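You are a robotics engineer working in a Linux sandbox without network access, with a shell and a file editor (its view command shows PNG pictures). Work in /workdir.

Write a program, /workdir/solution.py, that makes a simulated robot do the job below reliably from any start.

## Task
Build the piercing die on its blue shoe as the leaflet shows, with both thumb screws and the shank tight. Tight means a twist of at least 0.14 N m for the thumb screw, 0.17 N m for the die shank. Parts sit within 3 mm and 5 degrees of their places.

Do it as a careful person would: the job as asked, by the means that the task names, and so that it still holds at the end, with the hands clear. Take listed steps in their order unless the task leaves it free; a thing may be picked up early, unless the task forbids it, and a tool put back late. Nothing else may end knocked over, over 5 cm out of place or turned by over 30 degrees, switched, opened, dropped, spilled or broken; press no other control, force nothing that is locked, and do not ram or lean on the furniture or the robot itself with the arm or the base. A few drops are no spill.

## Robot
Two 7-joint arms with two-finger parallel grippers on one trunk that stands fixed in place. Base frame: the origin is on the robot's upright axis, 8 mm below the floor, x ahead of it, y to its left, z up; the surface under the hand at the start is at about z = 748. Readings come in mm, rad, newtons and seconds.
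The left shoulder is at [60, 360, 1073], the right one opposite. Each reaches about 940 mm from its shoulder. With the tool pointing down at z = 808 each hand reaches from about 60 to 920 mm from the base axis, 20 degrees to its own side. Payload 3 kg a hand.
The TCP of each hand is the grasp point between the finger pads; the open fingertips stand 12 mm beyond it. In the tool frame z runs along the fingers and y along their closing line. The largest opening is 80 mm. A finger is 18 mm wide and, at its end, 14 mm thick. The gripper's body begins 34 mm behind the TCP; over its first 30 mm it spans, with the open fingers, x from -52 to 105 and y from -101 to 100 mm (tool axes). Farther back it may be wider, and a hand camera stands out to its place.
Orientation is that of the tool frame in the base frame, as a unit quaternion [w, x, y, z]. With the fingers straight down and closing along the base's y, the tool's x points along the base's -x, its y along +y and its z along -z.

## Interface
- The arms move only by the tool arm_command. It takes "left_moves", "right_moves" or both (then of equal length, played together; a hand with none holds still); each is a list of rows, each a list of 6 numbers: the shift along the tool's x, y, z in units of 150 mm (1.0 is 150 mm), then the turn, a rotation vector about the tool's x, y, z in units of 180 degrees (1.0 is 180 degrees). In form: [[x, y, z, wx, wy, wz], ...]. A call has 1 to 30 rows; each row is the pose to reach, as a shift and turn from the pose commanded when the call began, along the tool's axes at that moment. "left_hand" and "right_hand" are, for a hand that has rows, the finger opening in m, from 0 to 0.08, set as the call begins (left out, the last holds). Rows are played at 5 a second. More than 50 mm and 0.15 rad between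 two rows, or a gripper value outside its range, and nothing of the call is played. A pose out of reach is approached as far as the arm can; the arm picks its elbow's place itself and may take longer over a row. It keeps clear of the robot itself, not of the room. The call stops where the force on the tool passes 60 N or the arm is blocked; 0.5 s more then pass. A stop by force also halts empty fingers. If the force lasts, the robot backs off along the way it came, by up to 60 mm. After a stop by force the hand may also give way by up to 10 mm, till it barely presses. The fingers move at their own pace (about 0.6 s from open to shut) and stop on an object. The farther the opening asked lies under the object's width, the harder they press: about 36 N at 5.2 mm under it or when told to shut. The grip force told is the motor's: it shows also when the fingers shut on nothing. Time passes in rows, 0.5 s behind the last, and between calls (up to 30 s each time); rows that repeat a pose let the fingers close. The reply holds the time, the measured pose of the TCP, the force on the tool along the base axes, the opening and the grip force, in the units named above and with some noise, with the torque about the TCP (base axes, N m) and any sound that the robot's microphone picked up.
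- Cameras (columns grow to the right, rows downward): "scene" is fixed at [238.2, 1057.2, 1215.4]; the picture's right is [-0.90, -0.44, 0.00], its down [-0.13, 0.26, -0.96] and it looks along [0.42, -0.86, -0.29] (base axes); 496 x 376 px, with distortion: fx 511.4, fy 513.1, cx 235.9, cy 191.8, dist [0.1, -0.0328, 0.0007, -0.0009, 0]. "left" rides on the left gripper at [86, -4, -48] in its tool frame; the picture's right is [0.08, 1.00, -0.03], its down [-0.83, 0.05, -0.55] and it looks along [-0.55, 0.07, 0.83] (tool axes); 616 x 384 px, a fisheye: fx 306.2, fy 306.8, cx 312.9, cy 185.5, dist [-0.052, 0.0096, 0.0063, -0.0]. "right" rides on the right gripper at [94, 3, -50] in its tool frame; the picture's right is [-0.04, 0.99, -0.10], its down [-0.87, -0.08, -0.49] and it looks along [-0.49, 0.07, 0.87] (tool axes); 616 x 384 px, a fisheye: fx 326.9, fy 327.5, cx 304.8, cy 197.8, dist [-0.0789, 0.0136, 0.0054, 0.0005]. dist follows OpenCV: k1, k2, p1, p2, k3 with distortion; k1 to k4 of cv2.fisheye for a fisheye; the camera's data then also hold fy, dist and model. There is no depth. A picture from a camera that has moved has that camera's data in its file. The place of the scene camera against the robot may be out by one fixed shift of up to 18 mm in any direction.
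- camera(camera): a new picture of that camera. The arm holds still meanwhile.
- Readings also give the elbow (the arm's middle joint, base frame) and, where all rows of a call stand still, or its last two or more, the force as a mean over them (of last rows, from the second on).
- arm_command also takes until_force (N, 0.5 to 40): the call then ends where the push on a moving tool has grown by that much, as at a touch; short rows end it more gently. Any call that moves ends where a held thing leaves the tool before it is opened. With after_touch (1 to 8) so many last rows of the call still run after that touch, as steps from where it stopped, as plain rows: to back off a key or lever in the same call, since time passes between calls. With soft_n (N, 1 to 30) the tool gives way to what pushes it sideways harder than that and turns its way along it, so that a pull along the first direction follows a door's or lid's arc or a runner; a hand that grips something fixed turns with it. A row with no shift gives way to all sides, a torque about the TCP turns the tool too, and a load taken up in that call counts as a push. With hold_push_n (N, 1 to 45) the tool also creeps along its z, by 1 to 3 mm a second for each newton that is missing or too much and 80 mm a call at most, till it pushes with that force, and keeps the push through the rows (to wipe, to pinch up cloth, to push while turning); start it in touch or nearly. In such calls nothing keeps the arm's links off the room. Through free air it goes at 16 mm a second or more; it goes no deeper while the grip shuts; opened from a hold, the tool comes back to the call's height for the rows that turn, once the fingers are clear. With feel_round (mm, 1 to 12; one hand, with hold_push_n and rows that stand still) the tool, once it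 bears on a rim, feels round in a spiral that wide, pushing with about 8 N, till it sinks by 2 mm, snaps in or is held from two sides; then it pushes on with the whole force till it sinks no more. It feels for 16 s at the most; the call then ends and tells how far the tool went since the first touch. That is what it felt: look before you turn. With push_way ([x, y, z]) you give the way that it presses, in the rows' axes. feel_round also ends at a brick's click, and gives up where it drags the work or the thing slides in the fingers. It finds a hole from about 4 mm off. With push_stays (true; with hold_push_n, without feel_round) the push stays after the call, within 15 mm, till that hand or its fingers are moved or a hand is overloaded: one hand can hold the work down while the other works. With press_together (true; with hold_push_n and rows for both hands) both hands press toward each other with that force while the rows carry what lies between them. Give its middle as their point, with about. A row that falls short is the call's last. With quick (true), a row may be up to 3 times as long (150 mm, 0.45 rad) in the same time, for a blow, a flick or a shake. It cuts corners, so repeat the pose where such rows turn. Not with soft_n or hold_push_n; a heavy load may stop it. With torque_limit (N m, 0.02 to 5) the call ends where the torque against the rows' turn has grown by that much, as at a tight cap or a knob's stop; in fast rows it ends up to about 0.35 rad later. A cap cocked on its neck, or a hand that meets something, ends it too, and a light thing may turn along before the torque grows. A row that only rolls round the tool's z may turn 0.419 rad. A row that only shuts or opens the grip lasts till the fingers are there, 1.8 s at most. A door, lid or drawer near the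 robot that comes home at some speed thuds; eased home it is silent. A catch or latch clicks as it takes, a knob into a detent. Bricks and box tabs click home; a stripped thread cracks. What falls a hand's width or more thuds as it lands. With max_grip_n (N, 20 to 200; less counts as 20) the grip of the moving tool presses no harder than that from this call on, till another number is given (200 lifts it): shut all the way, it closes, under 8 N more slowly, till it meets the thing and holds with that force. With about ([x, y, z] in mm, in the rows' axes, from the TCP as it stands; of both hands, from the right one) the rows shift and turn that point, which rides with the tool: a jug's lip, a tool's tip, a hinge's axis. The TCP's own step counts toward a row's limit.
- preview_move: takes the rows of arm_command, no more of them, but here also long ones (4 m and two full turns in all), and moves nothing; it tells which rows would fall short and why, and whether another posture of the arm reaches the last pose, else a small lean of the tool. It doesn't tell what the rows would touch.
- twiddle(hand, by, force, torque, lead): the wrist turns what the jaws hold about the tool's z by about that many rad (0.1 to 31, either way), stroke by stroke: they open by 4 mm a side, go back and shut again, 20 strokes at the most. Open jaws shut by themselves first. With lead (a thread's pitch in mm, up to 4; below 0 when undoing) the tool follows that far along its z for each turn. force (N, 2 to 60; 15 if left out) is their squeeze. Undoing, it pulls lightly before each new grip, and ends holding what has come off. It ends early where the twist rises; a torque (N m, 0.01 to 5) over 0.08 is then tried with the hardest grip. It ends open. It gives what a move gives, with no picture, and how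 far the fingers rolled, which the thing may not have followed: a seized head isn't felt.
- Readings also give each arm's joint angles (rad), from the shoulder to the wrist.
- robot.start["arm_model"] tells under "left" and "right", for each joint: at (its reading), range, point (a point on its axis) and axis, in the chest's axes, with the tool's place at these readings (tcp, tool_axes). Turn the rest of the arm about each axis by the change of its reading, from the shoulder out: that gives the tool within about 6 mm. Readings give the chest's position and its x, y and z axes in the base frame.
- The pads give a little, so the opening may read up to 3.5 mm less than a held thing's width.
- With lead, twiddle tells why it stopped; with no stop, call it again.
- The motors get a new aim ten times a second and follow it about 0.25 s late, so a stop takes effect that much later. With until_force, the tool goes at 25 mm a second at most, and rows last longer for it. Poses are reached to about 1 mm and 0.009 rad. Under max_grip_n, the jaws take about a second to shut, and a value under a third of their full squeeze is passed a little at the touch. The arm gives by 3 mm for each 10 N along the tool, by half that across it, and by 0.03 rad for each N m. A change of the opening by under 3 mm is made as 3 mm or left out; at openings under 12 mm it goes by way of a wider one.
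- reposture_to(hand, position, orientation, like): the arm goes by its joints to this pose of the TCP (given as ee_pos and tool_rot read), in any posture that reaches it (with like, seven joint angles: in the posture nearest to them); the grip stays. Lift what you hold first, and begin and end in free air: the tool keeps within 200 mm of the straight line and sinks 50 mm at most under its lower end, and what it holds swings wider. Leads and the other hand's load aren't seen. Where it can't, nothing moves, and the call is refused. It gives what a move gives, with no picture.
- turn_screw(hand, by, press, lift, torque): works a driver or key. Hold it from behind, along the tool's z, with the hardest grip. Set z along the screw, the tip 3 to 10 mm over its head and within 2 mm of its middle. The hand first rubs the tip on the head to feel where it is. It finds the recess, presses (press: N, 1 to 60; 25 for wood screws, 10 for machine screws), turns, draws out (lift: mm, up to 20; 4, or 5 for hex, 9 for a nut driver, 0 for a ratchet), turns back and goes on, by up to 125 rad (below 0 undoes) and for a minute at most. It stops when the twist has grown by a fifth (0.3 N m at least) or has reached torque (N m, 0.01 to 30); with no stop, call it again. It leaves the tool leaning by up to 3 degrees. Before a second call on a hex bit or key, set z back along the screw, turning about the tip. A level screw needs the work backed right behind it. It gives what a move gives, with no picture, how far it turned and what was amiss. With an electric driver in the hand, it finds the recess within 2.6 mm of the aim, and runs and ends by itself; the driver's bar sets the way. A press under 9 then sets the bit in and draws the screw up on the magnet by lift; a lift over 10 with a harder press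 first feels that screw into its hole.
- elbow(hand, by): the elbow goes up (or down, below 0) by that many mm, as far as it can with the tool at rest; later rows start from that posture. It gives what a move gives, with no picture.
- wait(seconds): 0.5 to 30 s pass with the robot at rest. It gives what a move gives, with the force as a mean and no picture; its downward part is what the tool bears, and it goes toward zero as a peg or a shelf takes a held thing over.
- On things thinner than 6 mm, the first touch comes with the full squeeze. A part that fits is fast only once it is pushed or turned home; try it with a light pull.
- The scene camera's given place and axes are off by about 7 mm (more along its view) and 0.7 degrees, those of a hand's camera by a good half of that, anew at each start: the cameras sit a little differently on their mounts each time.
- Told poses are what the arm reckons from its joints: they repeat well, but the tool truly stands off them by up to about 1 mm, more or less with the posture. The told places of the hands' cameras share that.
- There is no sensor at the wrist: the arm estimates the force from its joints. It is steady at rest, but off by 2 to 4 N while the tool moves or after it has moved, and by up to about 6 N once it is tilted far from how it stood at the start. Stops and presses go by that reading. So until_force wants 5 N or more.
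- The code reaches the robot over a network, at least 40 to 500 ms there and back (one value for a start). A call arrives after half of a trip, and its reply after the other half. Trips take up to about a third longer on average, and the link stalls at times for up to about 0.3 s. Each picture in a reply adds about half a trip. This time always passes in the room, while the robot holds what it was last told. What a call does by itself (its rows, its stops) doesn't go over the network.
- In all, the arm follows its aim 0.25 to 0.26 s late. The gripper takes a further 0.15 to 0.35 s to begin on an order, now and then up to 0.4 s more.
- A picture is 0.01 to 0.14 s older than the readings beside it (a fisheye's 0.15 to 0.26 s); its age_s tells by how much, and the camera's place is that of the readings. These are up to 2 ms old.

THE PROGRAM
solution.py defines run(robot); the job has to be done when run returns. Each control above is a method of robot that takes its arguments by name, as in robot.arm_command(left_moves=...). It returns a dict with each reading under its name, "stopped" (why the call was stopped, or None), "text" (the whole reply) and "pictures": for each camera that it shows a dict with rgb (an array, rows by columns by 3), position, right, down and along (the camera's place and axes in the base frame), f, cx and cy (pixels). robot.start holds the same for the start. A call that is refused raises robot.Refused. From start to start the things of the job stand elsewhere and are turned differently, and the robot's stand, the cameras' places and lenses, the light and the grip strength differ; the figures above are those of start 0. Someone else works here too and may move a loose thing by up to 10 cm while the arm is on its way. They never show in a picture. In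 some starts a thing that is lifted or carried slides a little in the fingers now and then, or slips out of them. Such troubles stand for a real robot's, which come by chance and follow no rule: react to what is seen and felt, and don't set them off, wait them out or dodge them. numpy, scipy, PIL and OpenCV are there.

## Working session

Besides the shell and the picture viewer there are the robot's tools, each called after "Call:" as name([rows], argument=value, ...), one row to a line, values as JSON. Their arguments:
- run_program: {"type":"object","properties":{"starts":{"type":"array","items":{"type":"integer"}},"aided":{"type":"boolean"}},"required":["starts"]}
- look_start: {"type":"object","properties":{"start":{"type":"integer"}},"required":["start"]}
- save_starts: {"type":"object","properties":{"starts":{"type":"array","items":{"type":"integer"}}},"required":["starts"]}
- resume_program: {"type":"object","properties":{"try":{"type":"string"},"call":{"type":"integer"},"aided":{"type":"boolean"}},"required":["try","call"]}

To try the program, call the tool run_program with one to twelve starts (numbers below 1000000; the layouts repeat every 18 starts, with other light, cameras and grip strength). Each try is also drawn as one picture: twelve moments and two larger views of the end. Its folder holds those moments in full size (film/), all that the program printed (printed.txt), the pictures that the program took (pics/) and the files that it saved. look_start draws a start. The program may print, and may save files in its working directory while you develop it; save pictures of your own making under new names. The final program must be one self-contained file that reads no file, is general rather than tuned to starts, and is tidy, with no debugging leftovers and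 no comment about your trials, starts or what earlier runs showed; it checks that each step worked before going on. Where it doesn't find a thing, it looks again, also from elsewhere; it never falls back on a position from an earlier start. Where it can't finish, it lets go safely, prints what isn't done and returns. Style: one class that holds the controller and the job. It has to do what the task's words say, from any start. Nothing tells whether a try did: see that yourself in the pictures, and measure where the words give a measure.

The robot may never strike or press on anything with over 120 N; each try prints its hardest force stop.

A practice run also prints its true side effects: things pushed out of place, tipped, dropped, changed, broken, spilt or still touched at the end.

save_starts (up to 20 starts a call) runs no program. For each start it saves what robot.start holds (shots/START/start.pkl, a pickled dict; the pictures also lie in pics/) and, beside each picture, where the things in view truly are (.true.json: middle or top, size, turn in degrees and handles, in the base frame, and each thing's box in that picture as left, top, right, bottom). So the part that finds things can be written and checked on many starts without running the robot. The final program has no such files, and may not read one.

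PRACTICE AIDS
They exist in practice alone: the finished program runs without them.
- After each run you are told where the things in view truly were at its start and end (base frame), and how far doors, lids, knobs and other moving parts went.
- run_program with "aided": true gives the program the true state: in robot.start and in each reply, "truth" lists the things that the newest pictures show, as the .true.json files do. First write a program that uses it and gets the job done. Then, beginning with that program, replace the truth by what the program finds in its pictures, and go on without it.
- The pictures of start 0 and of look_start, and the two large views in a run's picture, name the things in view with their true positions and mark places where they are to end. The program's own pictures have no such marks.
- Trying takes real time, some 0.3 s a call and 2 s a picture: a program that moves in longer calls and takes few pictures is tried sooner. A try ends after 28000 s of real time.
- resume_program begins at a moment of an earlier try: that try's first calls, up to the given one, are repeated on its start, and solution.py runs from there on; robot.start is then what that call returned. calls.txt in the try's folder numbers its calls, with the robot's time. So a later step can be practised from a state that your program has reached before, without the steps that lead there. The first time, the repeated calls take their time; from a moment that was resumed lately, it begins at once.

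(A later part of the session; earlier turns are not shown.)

```bash
cd /workdir && cp solution.py tmp/final_027.py && sed -n 1,330p solution.py
```

```text
"""Builds the piercing die D-33 with two arms, their hand cameras and their sense of force.

Lengths are in mm and angles in rad. A thing's frame lies in the middle of its upper face or
end, with z pointing out of it. The sizes below are nominal: one common scale is measured on
the shoe.
"""
from contextlib import suppress
from functools import cache, partial, reduce
from itertools import product
from types import SimpleNamespace as Record

import cv2
import numpy as np
from scipy.optimize import least_squares, linprog
from scipy.spatial.transform import Rotation

# ---------------------------------------------------------------------------- the parts

POST_SEATS = [(-60, 0), (60, 0)]
DOWEL_SEATS = [(-29, -16), (29, 16)]
SCREW_SEATS = [(-29, 16), (29, -16)]
PUNCH_SEATS = [(-9.5, 0), (9.5, 0)]
STOP_SEAT = (0, 39)
LABEL = np.array([(x, y, 0) for x in range(-26, 27, 2) for y in (-47, -42, -37)])     # at the shoe's front
PIN_SLOTS = [(x, -30) for x in (-70.5, -23.5, 23.5, 70.5)]     # in the wooden block
SLOTS = {'dowel': PIN_SLOTS, 'punch': PIN_SLOTS, 'post': [(-60.5, 20), (-5.5, 20)]}
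SLOT_DEPTH = 20


def bores(seats, diameter):
    return [(x, y, diameter / 2) for x, y in seats]


def slab(size, colour, holes):
    return Record(round=False, plain=False, size=np.array(size, float), length=size[2], colour=colour,
                  holes=np.array(holes, float))


def turned(*steps, bore=0., chamfer=0.8):
    """A round part: from its top down, the (length, diameter, colour) of each step."""
    ends = np.cumsum([0] + [step[0] for step in steps])
    return Record(round=True, length=ends[-1], radius=steps[0][1] / 2, bore=bore / 2, chamfer=chamfer,
                  colour=steps[0][2], plain=len(steps) == 1,
                  steps=[(-a, -b, s[1] / 2, s[2]) for a, b, s in zip(ends, ends[1:], steps)])


CORNER_HOLES = bores(DOWEL_SEATS, 8.4) + bores(SCREW_SEATS, 7)
SHAPES = {
    'shoe': slab((190, 100, 24), 'blue', bores(POST_SEATS, 16) + bores(SCREW_SEATS, 6.4)
                 + bores(DOWEL_SEATS + [STOP_SEAT], 8)),
    'block': slab((190, 200, 24), 'wood', bores([(-70.5, -75), (-23.5, -75), (59.5, 20)], 6.4)
                  + bores([(23.5, -75)], 9)),
    'die plate': slab((80, 52, 16), 'grey', CORNER_HOLES + bores(PUNCH_SEATS, 15.3)),
    'stripper': slab((80, 52, 11), 'grey', CORNER_HOLES + bores(PUNCH_SEATS, 9)),
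    'punch plate': slab((156, 44, 14), 'grey', bores(POST_SEATS, 16.6) + bores(PUNCH_SEATS, 11.4)),
    'top plate': slab((156, 44, 12), 'blue', bores(POST_SEATS, 16.6) + bores([(0, 0)], 7.2)),
    'dowel': turned((41, 8, 'steel')),
    'post': turned((118, 16, 'steel'), chamfer=1.2),
    'punch': turned((4, 11, 'black'), (34, 8, 'black'), (8, 6, 'black'), chamfer=0.3),
    'button': turned((16, 15, 'yellow'), bore=6),
    'stop pin': turned((16, 14, 'red'), (22, 8, 'steel')),
    'spring': turned((64, 27, 'yellow'), bore=19, chamfer=0.3),
    'screw': turned((12, 22, 'yellow'), (5, 10, 'yellow'), (33, 5.4, 'steel')),
    'shank': turned((20, 25, 'steel'), (6, 25, 'black'), (14, 25, 'steel'), (17, 5.4, 'steel'), chamfer=1.5),
}

# The leaflet's steps: the part, its seats and the slab that they are measured from; then, over
# that slab, the height of the seated part's top, the height at which its foot meets the guiding
# hole or pin, and how far short of its seat the fingers may have to let go of it.
STEPS = [
    ('dowel', DOWEL_SEATS, 'shoe', 29, 0, 0),
    ('die plate', [(0, 0)], 'shoe', 16, 29, 0),
    ('button', PUNCH_SEATS, 'die plate', 0, 0, 9),
    ('stop pin', [STOP_SEAT], 'shoe', 26, 0, 0),
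    ('stripper', [(0, 0)], 'die plate', 11, 13, 0),
    ('screw', SCREW_SEATS, 'stripper', 17, 0, 12),
    ('post', POST_SEATS, 'shoe', 98, 0, 0),
    ('spring', POST_SEATS, 'shoe', 64, 98, 8),
    ('punch plate', [(0, 0)], 'shoe', 78, 98, 0),
    ('punch', PUNCH_SEATS, 'punch plate', 0, 0, 12),
    ('top plate', [(0, 0)], 'punch plate', 12, 20, 2),
    ('shank', [(0, 0)], 'top plate', 40, 0, 5),
]
TIGHT = {'screw': 0.14, 'shank': 0.17}     # N m
THREAD_PITCH = 1.
SEARCH_ORDER = [('punch plate', 'top plate'), ('die plate', 'stripper'), ('spring',), ('post',), ('screw',),
                ('stop pin',), ('shank',), ('button',), ('punch',), ('dowel',)]
BENCH_LEVEL = 745.              # roughly
WORK_AREA = (400, -680), (1120, 680)
LEAFLET_HALF_WIDTH = 215
LEAFLET_SLOPE = 0.42            # how far the leaflet leans back for each mm of height

# ---------------------------------------------------------------------------- geometry

HANDS = ('left', 'right')
OTHER = {'left': 'right', 'right': 'left'}
SIDE = {'left': 1, 'right': -1}
UP = np.array([0., 0., 1.])
DOWN = np.diag([-1., 1., -1.])  # the tool with its fingers straight down
FINGERTIP = 12.                 # how far the fingertips stand beyond the TCP


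def rotation(vector):
    return Rotation.from_rotvec(vector).as_matrix()


def rotvec(matrix):
    return Rotation.from_matrix(matrix).as_rotvec()


def spin(angle):
    return rotation(np.multiply.outer(angle, UP))


def attitude(yaw, lean=0., roll=0.):
    """The tool facing yaw, with its fingers leaned that way (camera down) and rolled sideways."""
    return spin(yaw) @ rotation([0, -lean, 0]) @ rotation([roll, 0, 0]) @ DOWN


def wrap(angle):
    return (angle + np.pi) % (2 * np.pi) - np.pi


def norm(v):
    return np.linalg.norm(v, axis=-1)


def unit(v):
    return v / np.maximum(norm(v), 1e-9)[..., None]


def heading(v):
    return np.arctan2(v[..., 1], v[..., 0])


def ramp(x, low, high):
    return np.clip((x - low) / (high - low), 0, 1)


def frame(rot=np.eye(3), pos=(0, 0, 0)):
    """A pose, or a stack of poses, as 4 x 4 matrices."""
    pose = np.zeros(np.broadcast_shapes(np.shape(rot)[:-2], np.shape(pos)[:-1]) + (4, 4))
    pose[..., :3, :3], pose[..., :3, 3], pose[..., 3, 3] = rot, pos, 1
    return pose


def shifted(pose, shift):
    return frame(pose[..., :3, :3], pose[..., :3, 3] + shift)


def placed(pose, points):
    return np.asarray(points, float) @ pose[:3, :3].T + pose[:3, 3]


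def circle(radius, count, z=0.):
    a = np.arange(count) * 2 * np.pi / count
    return np.c_[radius * np.cos(a), radius * np.sin(a), np.full(count, z)]


def lattice(xs, ys, zs=(0.,)):
    return np.array(list(product(xs, ys, zs)), float).reshape(-1, 3)


def span(low, high, step):
    return np.linspace(low, high, int(np.ceil(abs(high - low) / step)) + 1)


def around(point, reach):
    return point[:2] - reach, point[:2] + reach


def rim(half_x, half_y, step, z=0.):
    return np.vstack([lattice(span(-half_x, half_x, step), (-half_y, half_y), [z]),
                      lattice((-half_x, half_x), span(-half_y, half_y, step)[1:-1], [z])])


def hand_boxes(gap):
    """The hand as boxes (x range, y range, z range) in the tool frame, pads first."""
    g = gap / 2
    finger = [((-9, 9), (g, g + 14), (-7, FINGERTIP)), ((-10, 10), (g + 8, g + 19), (-15, -7)),
              ((-11, 11), (g + 10, g + 26), (-34, -15))]
    boxes = [(x, sorted((s * y[0], s * y[1])), z) for x, y, z in finger for s in (1, -1)]
    return boxes + [((-22, 22), (-102, 102), (-50, -34)), ((-32, 32), (-104, 104), (-110, -50)),
                    ((-53, -22), (-17, 17), (-82, -45)), ((32, 80), (-10, 10), (-100, -66)),
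                    ((74, 112), (-20, 20), (-86, -46))]


# ---------------------------------------------------------------------------- pictures

def project(view, points, camera=None):
    """Pixels of base frame points in a hand camera's fisheye picture."""
    camera = view.camera if camera is None else camera
    return to_pixels(view, (np.asarray(points, float) - camera[:3, 3]) @ camera[:3, :3])


def to_pixels(view, local):
    radius = np.hypot(local[..., 0], local[..., 1]) + 1e-9
    angle = np.arctan2(radius, local[..., 2])
    bent = angle * np.polyval([*view.dist[::-1], 1], np.minimum(angle, 1.3) ** 2)
    return local[..., :2] * (bent / radius)[..., None] * view.focal + view.centre


def sample(image, pixels):
    image, pixels = np.asarray(image, np.float32), np.asarray(pixels, np.float32)
    return cv2.remap(image, pixels[..., 0], pixels[..., 1], cv2.INTER_LINEAR)


def blank_out(mask, pixels, margin):
    hull = cv2.convexHull(np.clip(pixels, -2000, 2000).round().astype(np.int32))
    cv2.fillConvexPoly(mask, hull, 0)
    cv2.polylines(mask, [hull], True, 0, 2 * margin + 1)


def shades(rgb):
    """Brightness and two colour differences for finding edges, and their usual slope from grain."""
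    r, g, b = np.moveaxis(np.sqrt(rgb.astype(np.float32) + 4), 2, 0)
    image = cv2.GaussianBlur(np.dstack([(r + g + b) / 3, 2 * (r - g), 1.5 * (b - g)]), (0, 0), 0.85)
    return image, np.median(norm(np.gradient(image[60:-60, 100:-100], axis=1)))


def make_view(picture, hand, tool, gap, correction, green):
    """A picture with its lens, its told pose and a mask of what the hand leaves free."""
    axes = np.array([picture['right'], picture['down'], picture['along']], float).T
    told = frame(Rotation.from_matrix(axes).as_matrix(), picture['position'])
    view = Record(hand=hand, tool=tool, gap=gap, told=told, camera=told, rgb=picture['rgb'],
                  dist=np.array(picture['dist']), focal=np.array([picture['f'], picture['fy']]),
                  centre=np.array([picture['cx'], picture['cy']]))
    if correction is not None:
        view.camera = calibrated(view, correction)
    view.free = free_of_hand(view, gap)
    view.shades, view.grain = shades(view.rgb)
    view.green = bench_green(view) if green is None else green
    view.colours = {material: np.float16(likeness) for material, likeness in colours(view).items()}
    return view


def free_of_hand(view, gap):
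    """A mask of the lens's circle less the fingers at an opening."""
    rows, columns = np.indices(view.rgb.shape[:2])
    mask = (np.hypot(columns - view.centre[0], rows - view.centre[1]) < 308).astype(np.float32)
    for box in hand_boxes(gap)[:7]:
        corners = lattice(*(np.linspace(*side, 5) for side in box))
        blank_out(mask, project(view, placed(view.tool, corners)), 16 if view.camera is view.told else 4)
    return mask


def tones(view):
    """Red against green, blue against green and brightness, all as logarithms."""
    log = np.log(cv2.GaussianBlur(view.rgb.astype(np.float32), (0, 0), 0.8) + 8)
    return np.dstack([log[..., 0] - log[..., 1], log[..., 2] - log[..., 1], log[..., 1]])


def bench_green(view):
    """The tone that the bench has in a camera, from a picture that shows much of it."""
    pixels = project(view, lattice(range(620, 930, 6), range(-520, 520, 6), [BENCH_LEVEL]))[None]
    values = sample(tones(view), pixels)[sample(view.free, pixels) > 0.99]
    green = (values[:, 0] + values[:, 1] < -0.12) & (np.abs(values[:, 0] - values[:, 1]) < 0.38)
    return np.median(values[green] if green.mean() > 0.3 else values, axis=0)


def bench_tone(view, tone):
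    """The commonest tone of a picture near its camera's green."""
    values, middle = tone[::4, ::4][view.free[::4, ::4] > 0], view.green
    for _ in range(4):
        weight = np.exp(-norm((values - middle) / (0.07, 0.07, 0.6)) ** 2)
        middle = (weight @ values + 100 * view.green) / (weight.sum() + 100)
    return middle


def colours(view):
    """How much each pixel looks like each material, judged against the green bench."""
    tone = tones(view)
    r, b, light = np.moveaxis(tone - bench_tone(view, tone).astype(np.float32), 2, 0)
    red = ramp(r, 0.65, 0.85)
    yellow = ramp(-b, 0.1, 0.28) * ramp(r - b, 0.35, 0.55) * ramp(r, 0.1, 0.2) * (1 - red)
    plain = 1 - ramp(np.abs(r - b), 0.2, 0.32)
    grey = ramp(r + b, 0.1, 0.22) * plain
    bench = (1 - ramp(np.hypot(r, b), 0.08, 0.17)) * ramp(light, -1, -0.7)
    local = light - cv2.blur(light * bench, (61, 61)) / (cv2.blur(bench, (61, 61)) + 1e-3)
    return {'bench': bench, 'ground': bench, 'red': red, 'yellow': yellow,
            'blue': ramp(b - r, 0.2, 0.32), 'grey': grey, 'light': light,
            'wood': ramp(r, 0.2, 0.3) * ramp(r - b, 0.25, 0.4) * (1 - ramp(-b, 0.5, 0.7)) * (1 - red),
            'steel': np.maximum(grey, plain * ramp(np.abs(local), 0.2, 0.4)),
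            'black': ramp(-light, 0.35, 0.7) * ramp(r + b, 0, 0.15),
            'paper': grey * ramp(light, 0, 0.25)}


# ---------------------------------------------------------------------------- finding things

def resting_tilts(kind):
    """How a part can rest: upright, on its side and, where its ends differ, on its head."""
    shape = SHAPES[kind]
    return [0, np.pi / 2, np.pi][:1 if not shape.round else 2 if shape.plain else 3]


def steady_tilts(kind):
    """How a part is best put down: slender and top-heavy ones on their side."""
    if kind in ('button', 'spring', 'stop pin'):
        return [0, np.pi / 2]
    return [np.pi / 2] if SHAPES[kind].round else [0]


def tipped_tilt(kind):
    """The tilt of a lying part whose thin end has sunk to the ground."""
    (_, neck, radius, _), *stem = SHAPES[kind].steps
    return np.pi / 2 - min((np.arctan2(radius - r, neck - end) for _, end, r, _ in stem), default=0)


def resting_pose(kind, tilt, scale, x, y, level, yaw):
    """The pose of a thing at rest with its middle over (x, y); lying, its top points to yaw."""
    rot = spin(yaw) @ rotation([0, tilt, 0])
    pose = frame(rot, (x, y, 0) + rot[:, 2] * SHAPES[kind].length * scale / 2)
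    return shifted(pose, (level - placed(pose, np.vstack(solids(kind, scale)))[:, 2].min()) * UP)


def propped(kind, pose, scale, floor, obstacles):
    """A lying thing's pose, lifted and tipped so that it bears on a floor and on the prisms under it."""
    shape = SHAPES[kind]
    middle = placed(pose, -shape.length * scale / 2 * UP)
    if shape.round:
        underside = np.vstack([placed(pose, np.outer(span(a, b, 3), UP) * scale) - r * scale * UP
                               for a, b, r, _ in shape.steps])
    else:
        xs, ys = (span(-side / 2, side / 2, 4) for side in shape.size[:2])
        underside = placed(pose, lattice(xs, ys, [-shape.length]) * scale)
    under = np.where(plan_distance(underside, obstacles) < -1.5, obstacles[:, 6], floor).max(1)
    ways = unit(pose[:3, [2] if shape.round else [0, 1]].T * (1, 1, 0))
    levers = np.c_[np.ones(len(under)), (underside - middle) @ ways.T]
    lift, *slopes = linprog(np.eye(1 + len(ways))[0], -levers, underside[:, 2] - under,
                            bounds=[(None, None)] + [(-0.7, 0.7)] * len(ways)).x
```

```bash
cd /workdir && sed -n 705,1150p solution.py
```

```text
def symmetries(kind):
    """The turns about its axis that leave a part as it is."""
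    return frame(spin(np.radians(np.arange(0, 360, 10 if SHAPES[kind].round else 180))))


class Failure(Exception):
    """A step that did not work."""


class DieBuilder:
    """Drives the two arms and does the job."""

    def __init__(self, robot):
        self.robot = robot
        self.reading = robot.start
        chest = np.array(robot.start['chest position'])
        self.shoulder = {h: chest + robot.start['arm_model'][h]['point'][0] for h in HANDS}
        self.aim = {h: self.tool(h) for h in HANDS}         # the commanded pose, as far as known
        self.aim_age = {h: 1 for h in HANDS}
        self.held = {h: None for h in HANDS}
        self.parked = set()
        self.unreached = {h: [] for h in HANDS}
        self.correction = {h: None for h in HANDS}
        self.latest = {h: self.view_of(robot.start, h, None) for h in HANDS}
        self.seats = [Record(kind=kind, place=place, base=base, top=top, meet=meet, short=short, part=None, proud=None)
                      for kind, places, base, top, meet, short in STEPS for place in places]
        self.parts = [Record(kind=seat.kind, pose=None, floor=None, ground=None, last=None, missed=False,
                             seat=None, grip=None, width=None) for seat in self.seats]
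        self.shoe, self.block, self.leaflet = (Record(kind=kind, pose=None) for kind in ('shoe', 'block', 'leaflet'))
        self.things = [self.shoe, self.block, self.leaflet, *self.parts]
        self.bench = None                                   # the corners of its outline
        self.level, self.scale = BENCH_LEVEL, 0.96          # first guesses; the survey measures both

    # ------------------------------------------------------------------------ readings

    def tool(self, hand):
        w, x, y, z = self.reading[hand + '_tool_rot']
        return frame(Rotation.from_quat([x, y, z, w]).as_matrix(), self.reading[hand + '_ee_pos'])

    def gap(self, hand):
        return self.reading[hand + '_finger_gap']

    def force(self, hand):
        return np.array(self.reading[hand + '_contact_force'])

    def joints(self, hand):
        return np.array(self.reading[hand + '_joint angles'])

    def winding(self, hand):
        """How far the joints that turn an arm about its own length are from their middles."""
        return np.abs(self.joints(hand)[[0, 2, 4]]).max()

    def view_of(self, reply, hand, green):
        return make_view(reply['pictures'][hand], hand, self.tool(hand), self.gap(hand), self.correction[hand], green)

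    def picture(self, hand):
        self.latest[hand] = self.view_of(self.robot.camera(camera=hand), hand, self.latest[hand].green)
        self.notice_moves(self.latest[hand])
        return self.latest[hand]

    # ------------------------------------------------------------------------ reach and room

    def wrist(self, hand, tools, toward=None):
        """Where the wrist lies when it is turned toward the shoulder or a given way, and the way to it."""
        axis = tools[..., :3, 2]
        flange = tools[..., :3, 3] - 207 * axis
        toward = self.shoulder[hand] - flange if toward is None else toward
        way = unit(toward - axis * np.sum(toward * axis, -1, keepdims=True))
        return flange + 88 * way, way

    def forearm(self, hand, tools):
        """The way from the wrist to the raised elbow."""
        arm = self.shoulder[hand] - self.wrist(hand, tools)[0]
        cos = np.minimum((norm(arm) ** 2 + FOREARM ** 2 - UPPER_ARM ** 2) / (2 * norm(arm) * FOREARM), 1)[..., None]
        return cos * unit(arm) + np.sqrt(1 - cos ** 2) * unit(UP - unit(arm) * unit(arm)[..., 2:])

    def stretch(self, hand, tools):
        return norm(self.wrist(hand, tools)[0] - self.shoulder[hand])

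    def twist(self, hand, tools):
        """The last joint's angle from the middle of its range, anticlockwise from above."""
        way = self.wrist(hand, tools)[1]
        angle = np.arctan2(np.sum(way * tools[..., :3, 1], -1), np.sum(way * tools[..., :3, 0], -1))
        return wrap(angle + SIDE[hand] * np.pi / 4)

    def bend(self, hand, tools):
        """How far the hand is bent up from the line of the forearm."""
        outward = unit((self.wrist(hand, tools)[0] - self.shoulder[hand]) * (1, 1, 0))
        of_hand, of_forearm = (np.arctan2(np.sum(way * outward, -1), -way[..., 2])
                               for way in (tools[..., :3, 2], -self.forearm(hand, tools)))
        return of_hand - of_forearm

    def strain(self, hand, tools):
        """A cost that grows toward the limits of an arm and is infinite beyond them."""
        stretch, twist, bend = self.stretch(hand, tools), np.abs(self.twist(hand, tools)), self.bend(hand, tools)
        cost = (ramp(stretch, FULL_STRETCH - 25, FULL_STRETCH) ** 2 + ramp(bend, 0.15, 0.33)
                + 0.5 * ramp(twist, 1.9, 2.65) + 0.03 * twist)
        for pose in self.unreached[hand]:
            alike = (norm(tools[..., :3, 3] - pose[:3, 3]) < 100) & (norm(tools[..., :3, 0] - pose[:3, 0]) < 0.5)
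            cost = cost + 3 * alike
        return np.where((stretch < FULL_STRETCH) & (twist < 2.65) & (bend < 0.33), cost, np.inf)

    def obstacles(self, without=(), also=()):
        rows = [(0, 0, 0, 0, 0, 0, 0), *also]
        for thing in self.things:
            if thing.pose is not None and not any(thing is other for other in (*without, *self.held.values())):
                rows += prisms(thing.kind, thing.pose, self.scale)
        return np.array(rows)

    def safe_height(self):
        """A height above all that may be there without being known; what has fallen may lie on other things."""
        def top(part):
            shape = SHAPES[part.kind]
            if part.last is None:
                return self.level + shape.length
            return shape.length + max(thing.pose[2, 3] + 15 * (not shape.round) for thing in self.bearers([part]))

        return max([self.level + 20, *map(top, self.lost_parts())]) + 15

    def bearers(self, parts):
        """What parts can come to rest on: any of them on a slab, and a slab also on pins and posts."""
        flat = not all(SHAPES[part.kind].round for part in parts)
        return [thing for thing in (self.shoe, self.block, *self.parts)
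                if thing.pose is not None and (flat or not SHAPES[thing.kind].round)]

    def load_points(self, hand):
        part = self.held[hand]
        return placed(part.grip, np.vstack(solids(part.kind, self.scale))) if part else np.zeros((0, 3))

    def arm_balls(self, hand, tool, points):
        """The hand's points and the forearm, at both likely places of the wrist, as centres and radii."""
        forearm = self.forearm(hand, tool)
        centres = [placed(tool, [*points, -140 * UP, -200 * UP])]
        for wrist, way in (self.wrist(hand, tool), self.wrist(hand, tool, forearm + 0.2 * UP)):
            centres.append(wrist + FOREARM_BALLS[:, :2] @ (forearm, SIDE[hand] * np.cross(way, tool[:3, 2])))
        return np.vstack(centres), np.r_[np.zeros(len(points)), 58, 55, np.tile(FOREARM_BALLS[:, 2], 2)]

    def clearance(self, hand, tool, points, obstacles):
        centres, radii = self.arm_balls(hand, tool, points)
        ahead = (centres - tool[:3, 3]) @ tool[:3, 2]
        under_arm = (centres[:, 2] - radii)[radii > 0].min() - 25
        near = obstacles[plan_distance(tool[:3, 3], obstacles) < np.where(obstacles[:, 6] > under_arm, 450, 150)]
        flat = plan_distance(centres, np.vstack([obstacles[:1], near]))
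        above = centres[:, 2, None] - np.r_[0, near[:, 6]]
        apart = np.hypot(np.maximum(flat, 0), np.maximum(above, 0)) + np.minimum(np.maximum(flat, above), 0)
        apart += np.clip(4 * above, 0, 6) * (ahead > 0)[:, None]        # fingertips may pass low
        over_bench = centres[:, 2] - radii - self.level + 50 * (ahead > -8)
        return min((apart - radii[:, None]).min(), over_bench.min())

    def crowding(self, hand, tool, points, obstacles):
        room = self.clearance(hand, tool, points, obstacles)
        return 1.5 * (1 - ramp(room, 1, 9)) ** 2 if room > 1 else np.inf

    def choose_pose(self, hands, tools, gap, costs=0., onward=0., without=(), also=()):
        """The hand and the one of some poses that is the easiest to reach and has room."""
        obstacles, body, options = self.obstacles(without, also), hand_points(gap), []
        for hand in hands:
            turn = np.abs(self.twist(hand, tools) - self.twist(hand, self.aim[hand]))
            strain = np.maximum(self.strain(hand, tools), self.strain(hand, shifted(tools, onward)))
            effort = costs + strain + 0.05 * turn + 0.4 * (hand in self.parked)
            i, cost = self.cheapest(effort, lambda i: self.crowding(hand, tools[i], body, obstacles))
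            options.append((cost, hand, i))
        _, hand, i = min(options)
        if i is None:
            raise Failure(f'no hand gets to {tools[0, :3, 3].round()}')
        return hand, tools[i]

    def cheapest(self, costs, surcharge):
        """The index with the lowest cost plus surcharge(index), and that sum; few are worked out."""
        best, lowest = None, np.inf
        for i in np.argsort(costs)[:1500]:
            if costs[i] >= lowest:
                break
            total = costs[i] + surcharge(i)
            if total < lowest:
                best, lowest = i, total
        return best, lowest

    # ------------------------------------------------------------------------ moving

    def rows(self, hand, poses):
        steps = np.linalg.inv(self.aim[hand]) @ np.array(poses)
        return np.c_[steps[:, :3, 3] / 150, rotvec(steps[:, :3, :3]) / np.pi]

    def play(self, hand, poses, **options):
        """Sends poses of the tool as rows; False where the arm stopped early."""
        for first in range(0, len(poses), 30):
            some, start = poses[first:first + 30], self.aim[hand]
            self.reading = self.robot.arm_command(**{hand + '_moves': self.rows(hand, some).tolist()}, **options)
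            self.track_aim(hand, start, some[-1], options)
            self.check_hold(hand)
            if 'leant on' in self.reading['text']:
                self.unreached[hand].append(some[-1])
            if self.reading['stopped'] or 'out of reach' in self.reading['text']:
                return False
        return True

    def check_hold(self, hand):
        part = self.held[hand]
        if part is not None and self.gap(hand) < max(part.width - 6, 2):
            self.held[hand], part.pose, part.last = None, None, self.tool(hand)[:3, 3]
            raise Failure(f'the {part.kind} slipped out of the fingers')

    def track_aim(self, hand, start, end, options):
        """Rows count from the commanded pose, which the replies do not give: keep up with it."""
        tool, text = self.tool(hand), self.reading['text']
        yielding = 'hold_push_n' in options or 'soft_n' in options
        if "row's line" in text and not yielding:
            way = unit(end[:3, 3] - start[:3, 3])
            self.aim[hand] = shifted(end, way * ((tool[:3, 3] - end[:3, 3]) @ way))
        elif self.reading['stopped'] or 'out of reach' in text or yielding:
            self.aim[hand], self.aim_age[hand] = tool, 1
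        else:
            self.aim[hand] = end

    def blend_aim(self, hand):
        """In free air the tool scatters about the commanded pose, which sharpens its estimate."""
        self.aim_age[hand] = min(self.aim_age[hand] + 1, 8)
        error = np.linalg.inv(self.aim[hand]) @ self.tool(hand)
        gain = 1 if norm(error[:3, 3]) > 3 else 1 / self.aim_age[hand]
        self.aim[hand] = self.aim[hand] @ frame(rotation(gain * rotvec(error[:3, :3])), gain * error[:3, 3])

    def sweep(self, hand, start, end, shares):
        """Poses between two, turning the way that the last joint's range allows."""
        def split(pose):
            axis = np.cross(-UP, pose[:3, 2])
            swing = unit(axis) * np.arctan2(norm(axis), -pose[2, 2])
            return swing, heading(-(rotation(-swing) @ pose[:3, 0]))

        (swing, yaw), (end_swing, end_yaw) = split(start), split(end)
        twist = self.twist(hand, end) - self.twist(hand, start)
        turn = twist + wrap(end_yaw - yaw - twist)
        return [frame(rotation(swing + s * (end_swing - swing)) @ attitude(yaw + s * turn),
                      start[:3, 3] + s * (end[:3, 3] - start[:3, 3])) for s in shares]

    def path(self, hand, start, end, step=45.):
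        """Rows from one pose to another that start and end gently."""
        probe = np.array(self.sweep(hand, start, end, np.linspace(0, 1, 9)))
        turn = 8 * norm(rotvec(probe[:-1, :3, :3].transpose(0, 2, 1) @ probe[1:, :3, :3])).max()
        full = max(norm(end[:3, 3] - start[:3, 3]) / step, turn / 0.14)
        speeds = np.r_[0.5, np.ones(int(np.ceil(full)) - 1), 0.5] if full > 0.3 else np.ones(1)
        return self.sweep(hand, start, end, np.cumsum(speeds) / speeds.sum())

    def route(self, hand, goals, step=45.):
        legs = zip((self.aim[hand], *goals), goals)
        return [pose for start, end in legs for pose in self.path(hand, start, end, step)]

    def in_reach(self, hand, *goals):
        poses = self.route(hand, goals)
        rows = self.rows(hand, poses[::-(len(poses) // 30 + 1)][::-1])
        for before, row in zip(rows, rows[1:]):         # a preview wants turns that run on past 180 degrees
            row[3:] = min((row[3:], row[3:] - 2 * unit(row[3:])), key=lambda turn: norm(turn - before[3:]))
        return 'fall short' not in self.robot.preview_move(**{hand + '_moves': rows.tolist()})['text']

    def move(self, hand, *goals, step=45., rest=0, **options):
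        poses = self.route(hand, goals, step)
        return self.play(hand, poses + poses[-1:] * rest, **options)

    def shift(self, hand, way, **options):
        return self.move(hand, shifted(self.aim[hand], way), **options)

    def go_over(self, hand, goal, rest):
        """Goes up, across and down to a pose, over everything known; False where it falls short."""
        start, obstacles = self.aim[hand], self.obstacles()
        points = np.vstack([hand_points(self.gap(hand)), self.load_points(hand)])
        height = max(start[2, 3], goal[2, 3])
        slant_is_free = True
        for pose in self.sweep(hand, start, goal, np.linspace(0, 1, 3 * len(self.path(hand, start, goal)))):
            centres, radii = self.arm_balls(hand, pose, points)
            beside = plan_distance(centres, obstacles) < radii[:, None] + 18
            floor = np.where(beside, obstacles[:, 6], self.safe_height() - 20).max(1)
            lack = (floor + 15 + radii - centres[:, 2]).max()
            height, slant_is_free = max(height, pose[2, 3] + lack), slant_is_free and lack < -50
        over = [] if slant_is_free else [shifted(pose, UP * (height - pose[2, 3])) for pose in (start, goal)]
        for attempt in range(2 if self.in_reach(hand, *over, goal) else 0):
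            self.parked.discard(hand)
            self.move(hand, *over[attempt:], goal, step=25 if self.held[hand] else 45, rest=rest)
            if self.reading['stopped'] or 'leant on' in self.reading['text'] or norm(self.force(hand)) > 22:
                raise Failure(f'the {hand} arm met something on its way')
            self.blend_aim(hand)
            error = np.linalg.inv(goal) @ self.tool(hand)
            if norm(error[:3, 3]) < 4 and norm(rotvec(error[:3, :3])) < 0.03:
                return True
        return False

    def travel(self, hand, goal):
        """The same with the other arm out of the way; an arm that has wound itself up is unwound first."""
        self.park(OTHER[hand])
        if self.held[hand] is None and self.winding(hand) > 1.8:
            self.park(hand)
        arrived = self.go_over(hand, goal, 3)
        if not arrived and self.winding(hand) > 1:
            self.park(hand)
            arrived = self.go_over(hand, goal, 3)
        if not arrived:
            self.unreached[hand].append(goal)
        return arrived

    def reach(self, hand, goal):
        if not self.travel(hand, goal):
            raise Failure(f'the {hand} arm does not reach {goal[:3, 3].round()}')

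    def park(self, hand):
        """Takes an arm out of the way and into a plain posture."""
        if hand not in self.parked:
            home = self.shoulder[hand] + (350, 210 * SIDE[hand], -50)
            if not self.go_over(hand, frame(DOWN, home), 0) or self.winding(hand) > 0.9:
                self.shift(hand, (home - self.aim[hand][:3, 3]) * UP, step=25)
                self.reading = self.robot.reposture_to(hand=hand, position=home.tolist(), orientation=[0, 0, 1, 0],
                                                       like=list(self.robot.start[hand + '_joint angles']))
                self.aim[hand], self.aim_age[hand] = self.tool(hand), 1
            self.parked.add(hand)

    def settle(self, hand, point, target, tolerance=0.5):
        """Brings a point of the tool gently to a target, with nudges that take out the arm's scatter."""
        for gain in (1, 0.6, 0.5, 0.5):
            error = target - placed(self.tool(hand), point)
            if norm(error[:2]) < tolerance and abs(error[2]) < 0.6:
                break
            if not self.shift(hand, gain * error, step=12, rest=1, until_force=10):
                return False
        return True

    def press_way(self, hand, inward=0.):
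        """Downward in the tool's axes. A loaded arm creeps outward, so a firm push is aimed inward."""
        toward = unit((self.shoulder[hand] - self.aim[hand][:3, 3]) * (1, 1, 0))
        return (self.aim[hand][:3, :3].T @ unit(inward * toward - UP)).tolist()

    def lower(self, hand, depth):
        """Goes down by depth at most; True where it touched something."""
        return not self.shift(hand, -depth * UP, step=3, until_force=7)

    def bear_down(self, hand, force):
        """Loads a touching tool by the arm's own give, so that it sinks only a little if it slips off."""
        for _ in range(4):
            self.shift(hand, (self.force(hand)[2] - force) * ARM_GIVE * UP, step=1.5)

    def press(self, hand, force, poses=None, **options):
        way = self.press_way(hand, 0 if options else 0.15)
        self.play(hand, poses or [self.aim[hand]] * 7, hold_push_n=force, push_way=way, **options)

    def wring(self, hand, force, point, angles):
        """Presses while turning to and fro about a point of the tool, as far as there is room."""
        pivot = frame(pos=placed(self.aim[hand], point))
        body, obstacles = hand_points(self.gap(hand)), self.obstacles()

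        def turned_by(angle):
            return pivot @ frame(spin(angle)) @ np.linalg.inv(pivot) @ self.aim[hand]

        def has_room(angle):
            return min(self.clearance(hand, turned_by(a), body, obstacles) for a in (angle, -angle)) > 1

        angle = next(filter(has_room, angles), angles[-1])
        self.press(hand, force, [turned_by(angle * np.sin(np.pi * row / 6)) for row in (0, *range(13), 0)])

    def set_gap(self, hand, gap):
        self.play(hand, [self.aim[hand]], **{hand + '_hand': float(np.clip(gap, 0, 80)) / 1000})

    # ------------------------------------------------------------------------ looking

    def free_part(self, view, height=None, without=()):
        """The mask of a view less what the hand holds and what stands higher than height."""
        mask = view.free.copy()
        part = self.held[view.hand]
        if part is not None and not any(part is other for other in without):
            for solid in solids(part.kind, self.scale):
                blank_out(mask, project(view, placed(view.tool @ part.grip, solid)), 8)
        for x, y, yaw, half_x, half_y, rounding, top in self.obstacles(without) if height else ():
            if top > height + 2 and half_x < LEAFLET_HALF_WIDTH:
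                ring = (rim(half_x, half_y, 30)[:, None] + circle(rounding, 8)).reshape(-1, 3)
                corners = np.vstack([placed(frame(spin(yaw), (x, y, z)), ring) for z in (height, top)])
                ahead = unit(corners - view.camera[:3, 3]) @ view.camera[:3, 2] > 0.3
                if ahead.any():
                    blank_out(mask, project(view, corners[ahead]), 2)
        return mask

    def bare(self, views, height, ground, without=()):
        """Views in which only what lies unknown on a ground stands out."""
        def one(view):
            free, colours = self.free_part(view, height, without), dict(view.colours)
            if height < self.shoe.pose[2, 3] + 2:
                blank_out(free, project(view, placed(self.shoe.pose, LABEL * self.scale)), 4)
            colours['ground'] = np.max([colours[name] for name in ('bench', *ground)], axis=0)
            colours['yellow'] = colours['yellow'] * (1 - colours['wood'] * ('wood' in ground))
            colours['steel'] = colours['steel'] * (0.3 if 'grey' in ground else 1)
            return Record(**{**vars(view), 'free': free, 'colours': colours})

        return [one(view) for view in views]

    def viewpoint(self, hand, points, heights=(125, 160, 200), unlike=(), like=None, beside=None, room=14, above=0.):
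        """A pose from which the hand's camera sees points well, and otherwise than the views unlike."""
        view = self.latest[hand]
        mount = np.linalg.inv(view.tool) @ view.camera
        blind = free_of_hand(view, self.gap(hand))
        sample_view = Record(**{**vars(view), 'free': blind})
        free = cv2.erode(self.free_part(sample_view), np.ones((15, 15)), borderValue=0)
        middle = points.mean(0)
        offsets = np.vstack([circle(r, n, z) for r, n in ((0, 1), (45, 6), (90, 10), (140, 12), (210, 12))
                             for z in heights])
        like = self.aim[hand] if like is None else like
        rots = np.array([attitude(yaw, lean) for lean in np.radians([-30, -15, 0, 15])
                         for yaw in heading(-like[:3, 0]) + np.radians(np.arange(0, 360, 20))])
        tools = frame(rots[:, None], middle + offsets - (rots @ mount[:3, 3])[:, None]).reshape(-1, 4, 4)
        tools = tools[np.isfinite(self.strain(hand, tools))]
        cameras = tools @ mount
        rays = (points - cameras[:, None, :3, 3]) @ cameras[:, :3, :3]
        hidden = 1 - sample(free, to_pixels(view, rays)).mean(1)
        sight, bearing = cameras[:, :3, 3] - middle, unit(rays.mean(1))
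        costs = (0.5 * self.strain(hand, tools) + 8 * hidden + norm(sight) / 150 + 3 * (1 - unit(sight)[:, 2])
                 + 0.5 * (1 - bearing[:, 2]) + 0.5 * norm(tools[:, :3, 2] - like[:3, 2])
                 + (0.15 if unlike else 0.5) * np.abs(self.twist(hand, tools) - self.twist(hand, like)))
        if unlike:
            costs -= 1.5 * np.min([0.7 * norm(tools[:, :3, 0] - old.tool[:3, 0])
                                   + norm(tools[:, :3, 2] - old.tool[:3, 2])
                                   + norm(unit(sight) - unit(old.camera[:3, 3] - middle))
                                   + norm(bearing - unit(placed(np.linalg.inv(old.camera), middle)))
                                   for old in unlike], axis=0)
        if beside is not None:
            costs += 4 * np.maximum(0.65 - norm(unit(sight) - unit(beside.camera[:3, 3] - middle)), 0)
        obstacles = self.obstacles()
        body = np.vstack([hand_points(self.gap(hand)), self.load_points(hand)])

        def surcharge(i):
            if (self.clearance(hand, tools[i], body, obstacles) < room
                    or placed(tools[i], body)[:, 2].min() < max(above, self.safe_height())):
                return np.inf
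            lines = points[:, None] + (cameras[i, :3, 3] - points)[:, None] * np.linspace(0.08, 0.8, 16)[:, None]
            blocked = (plan_distance(lines, obstacles) < 1) & (lines[..., 2, None] < obstacles[:, 6])
            return 2 * blocked.any((1, 2)).mean()

        best, _ = self.cheapest(costs, surcharge)
        if best is None:
            raise Failure(f'the {hand} camera cannot be brought over {middle.round()}')
        return tools[best]

    def look(self, hand, points, **wishes):
        for _ in range(3):
            if self.travel(hand, self.viewpoint(hand, points, **wishes)):
                break
        return self.picture(hand)

    # ------------------------------------------------------------------------ survey

    def overview(self, aside=0.):
        """Eight pictures of the bench from high above."""
```

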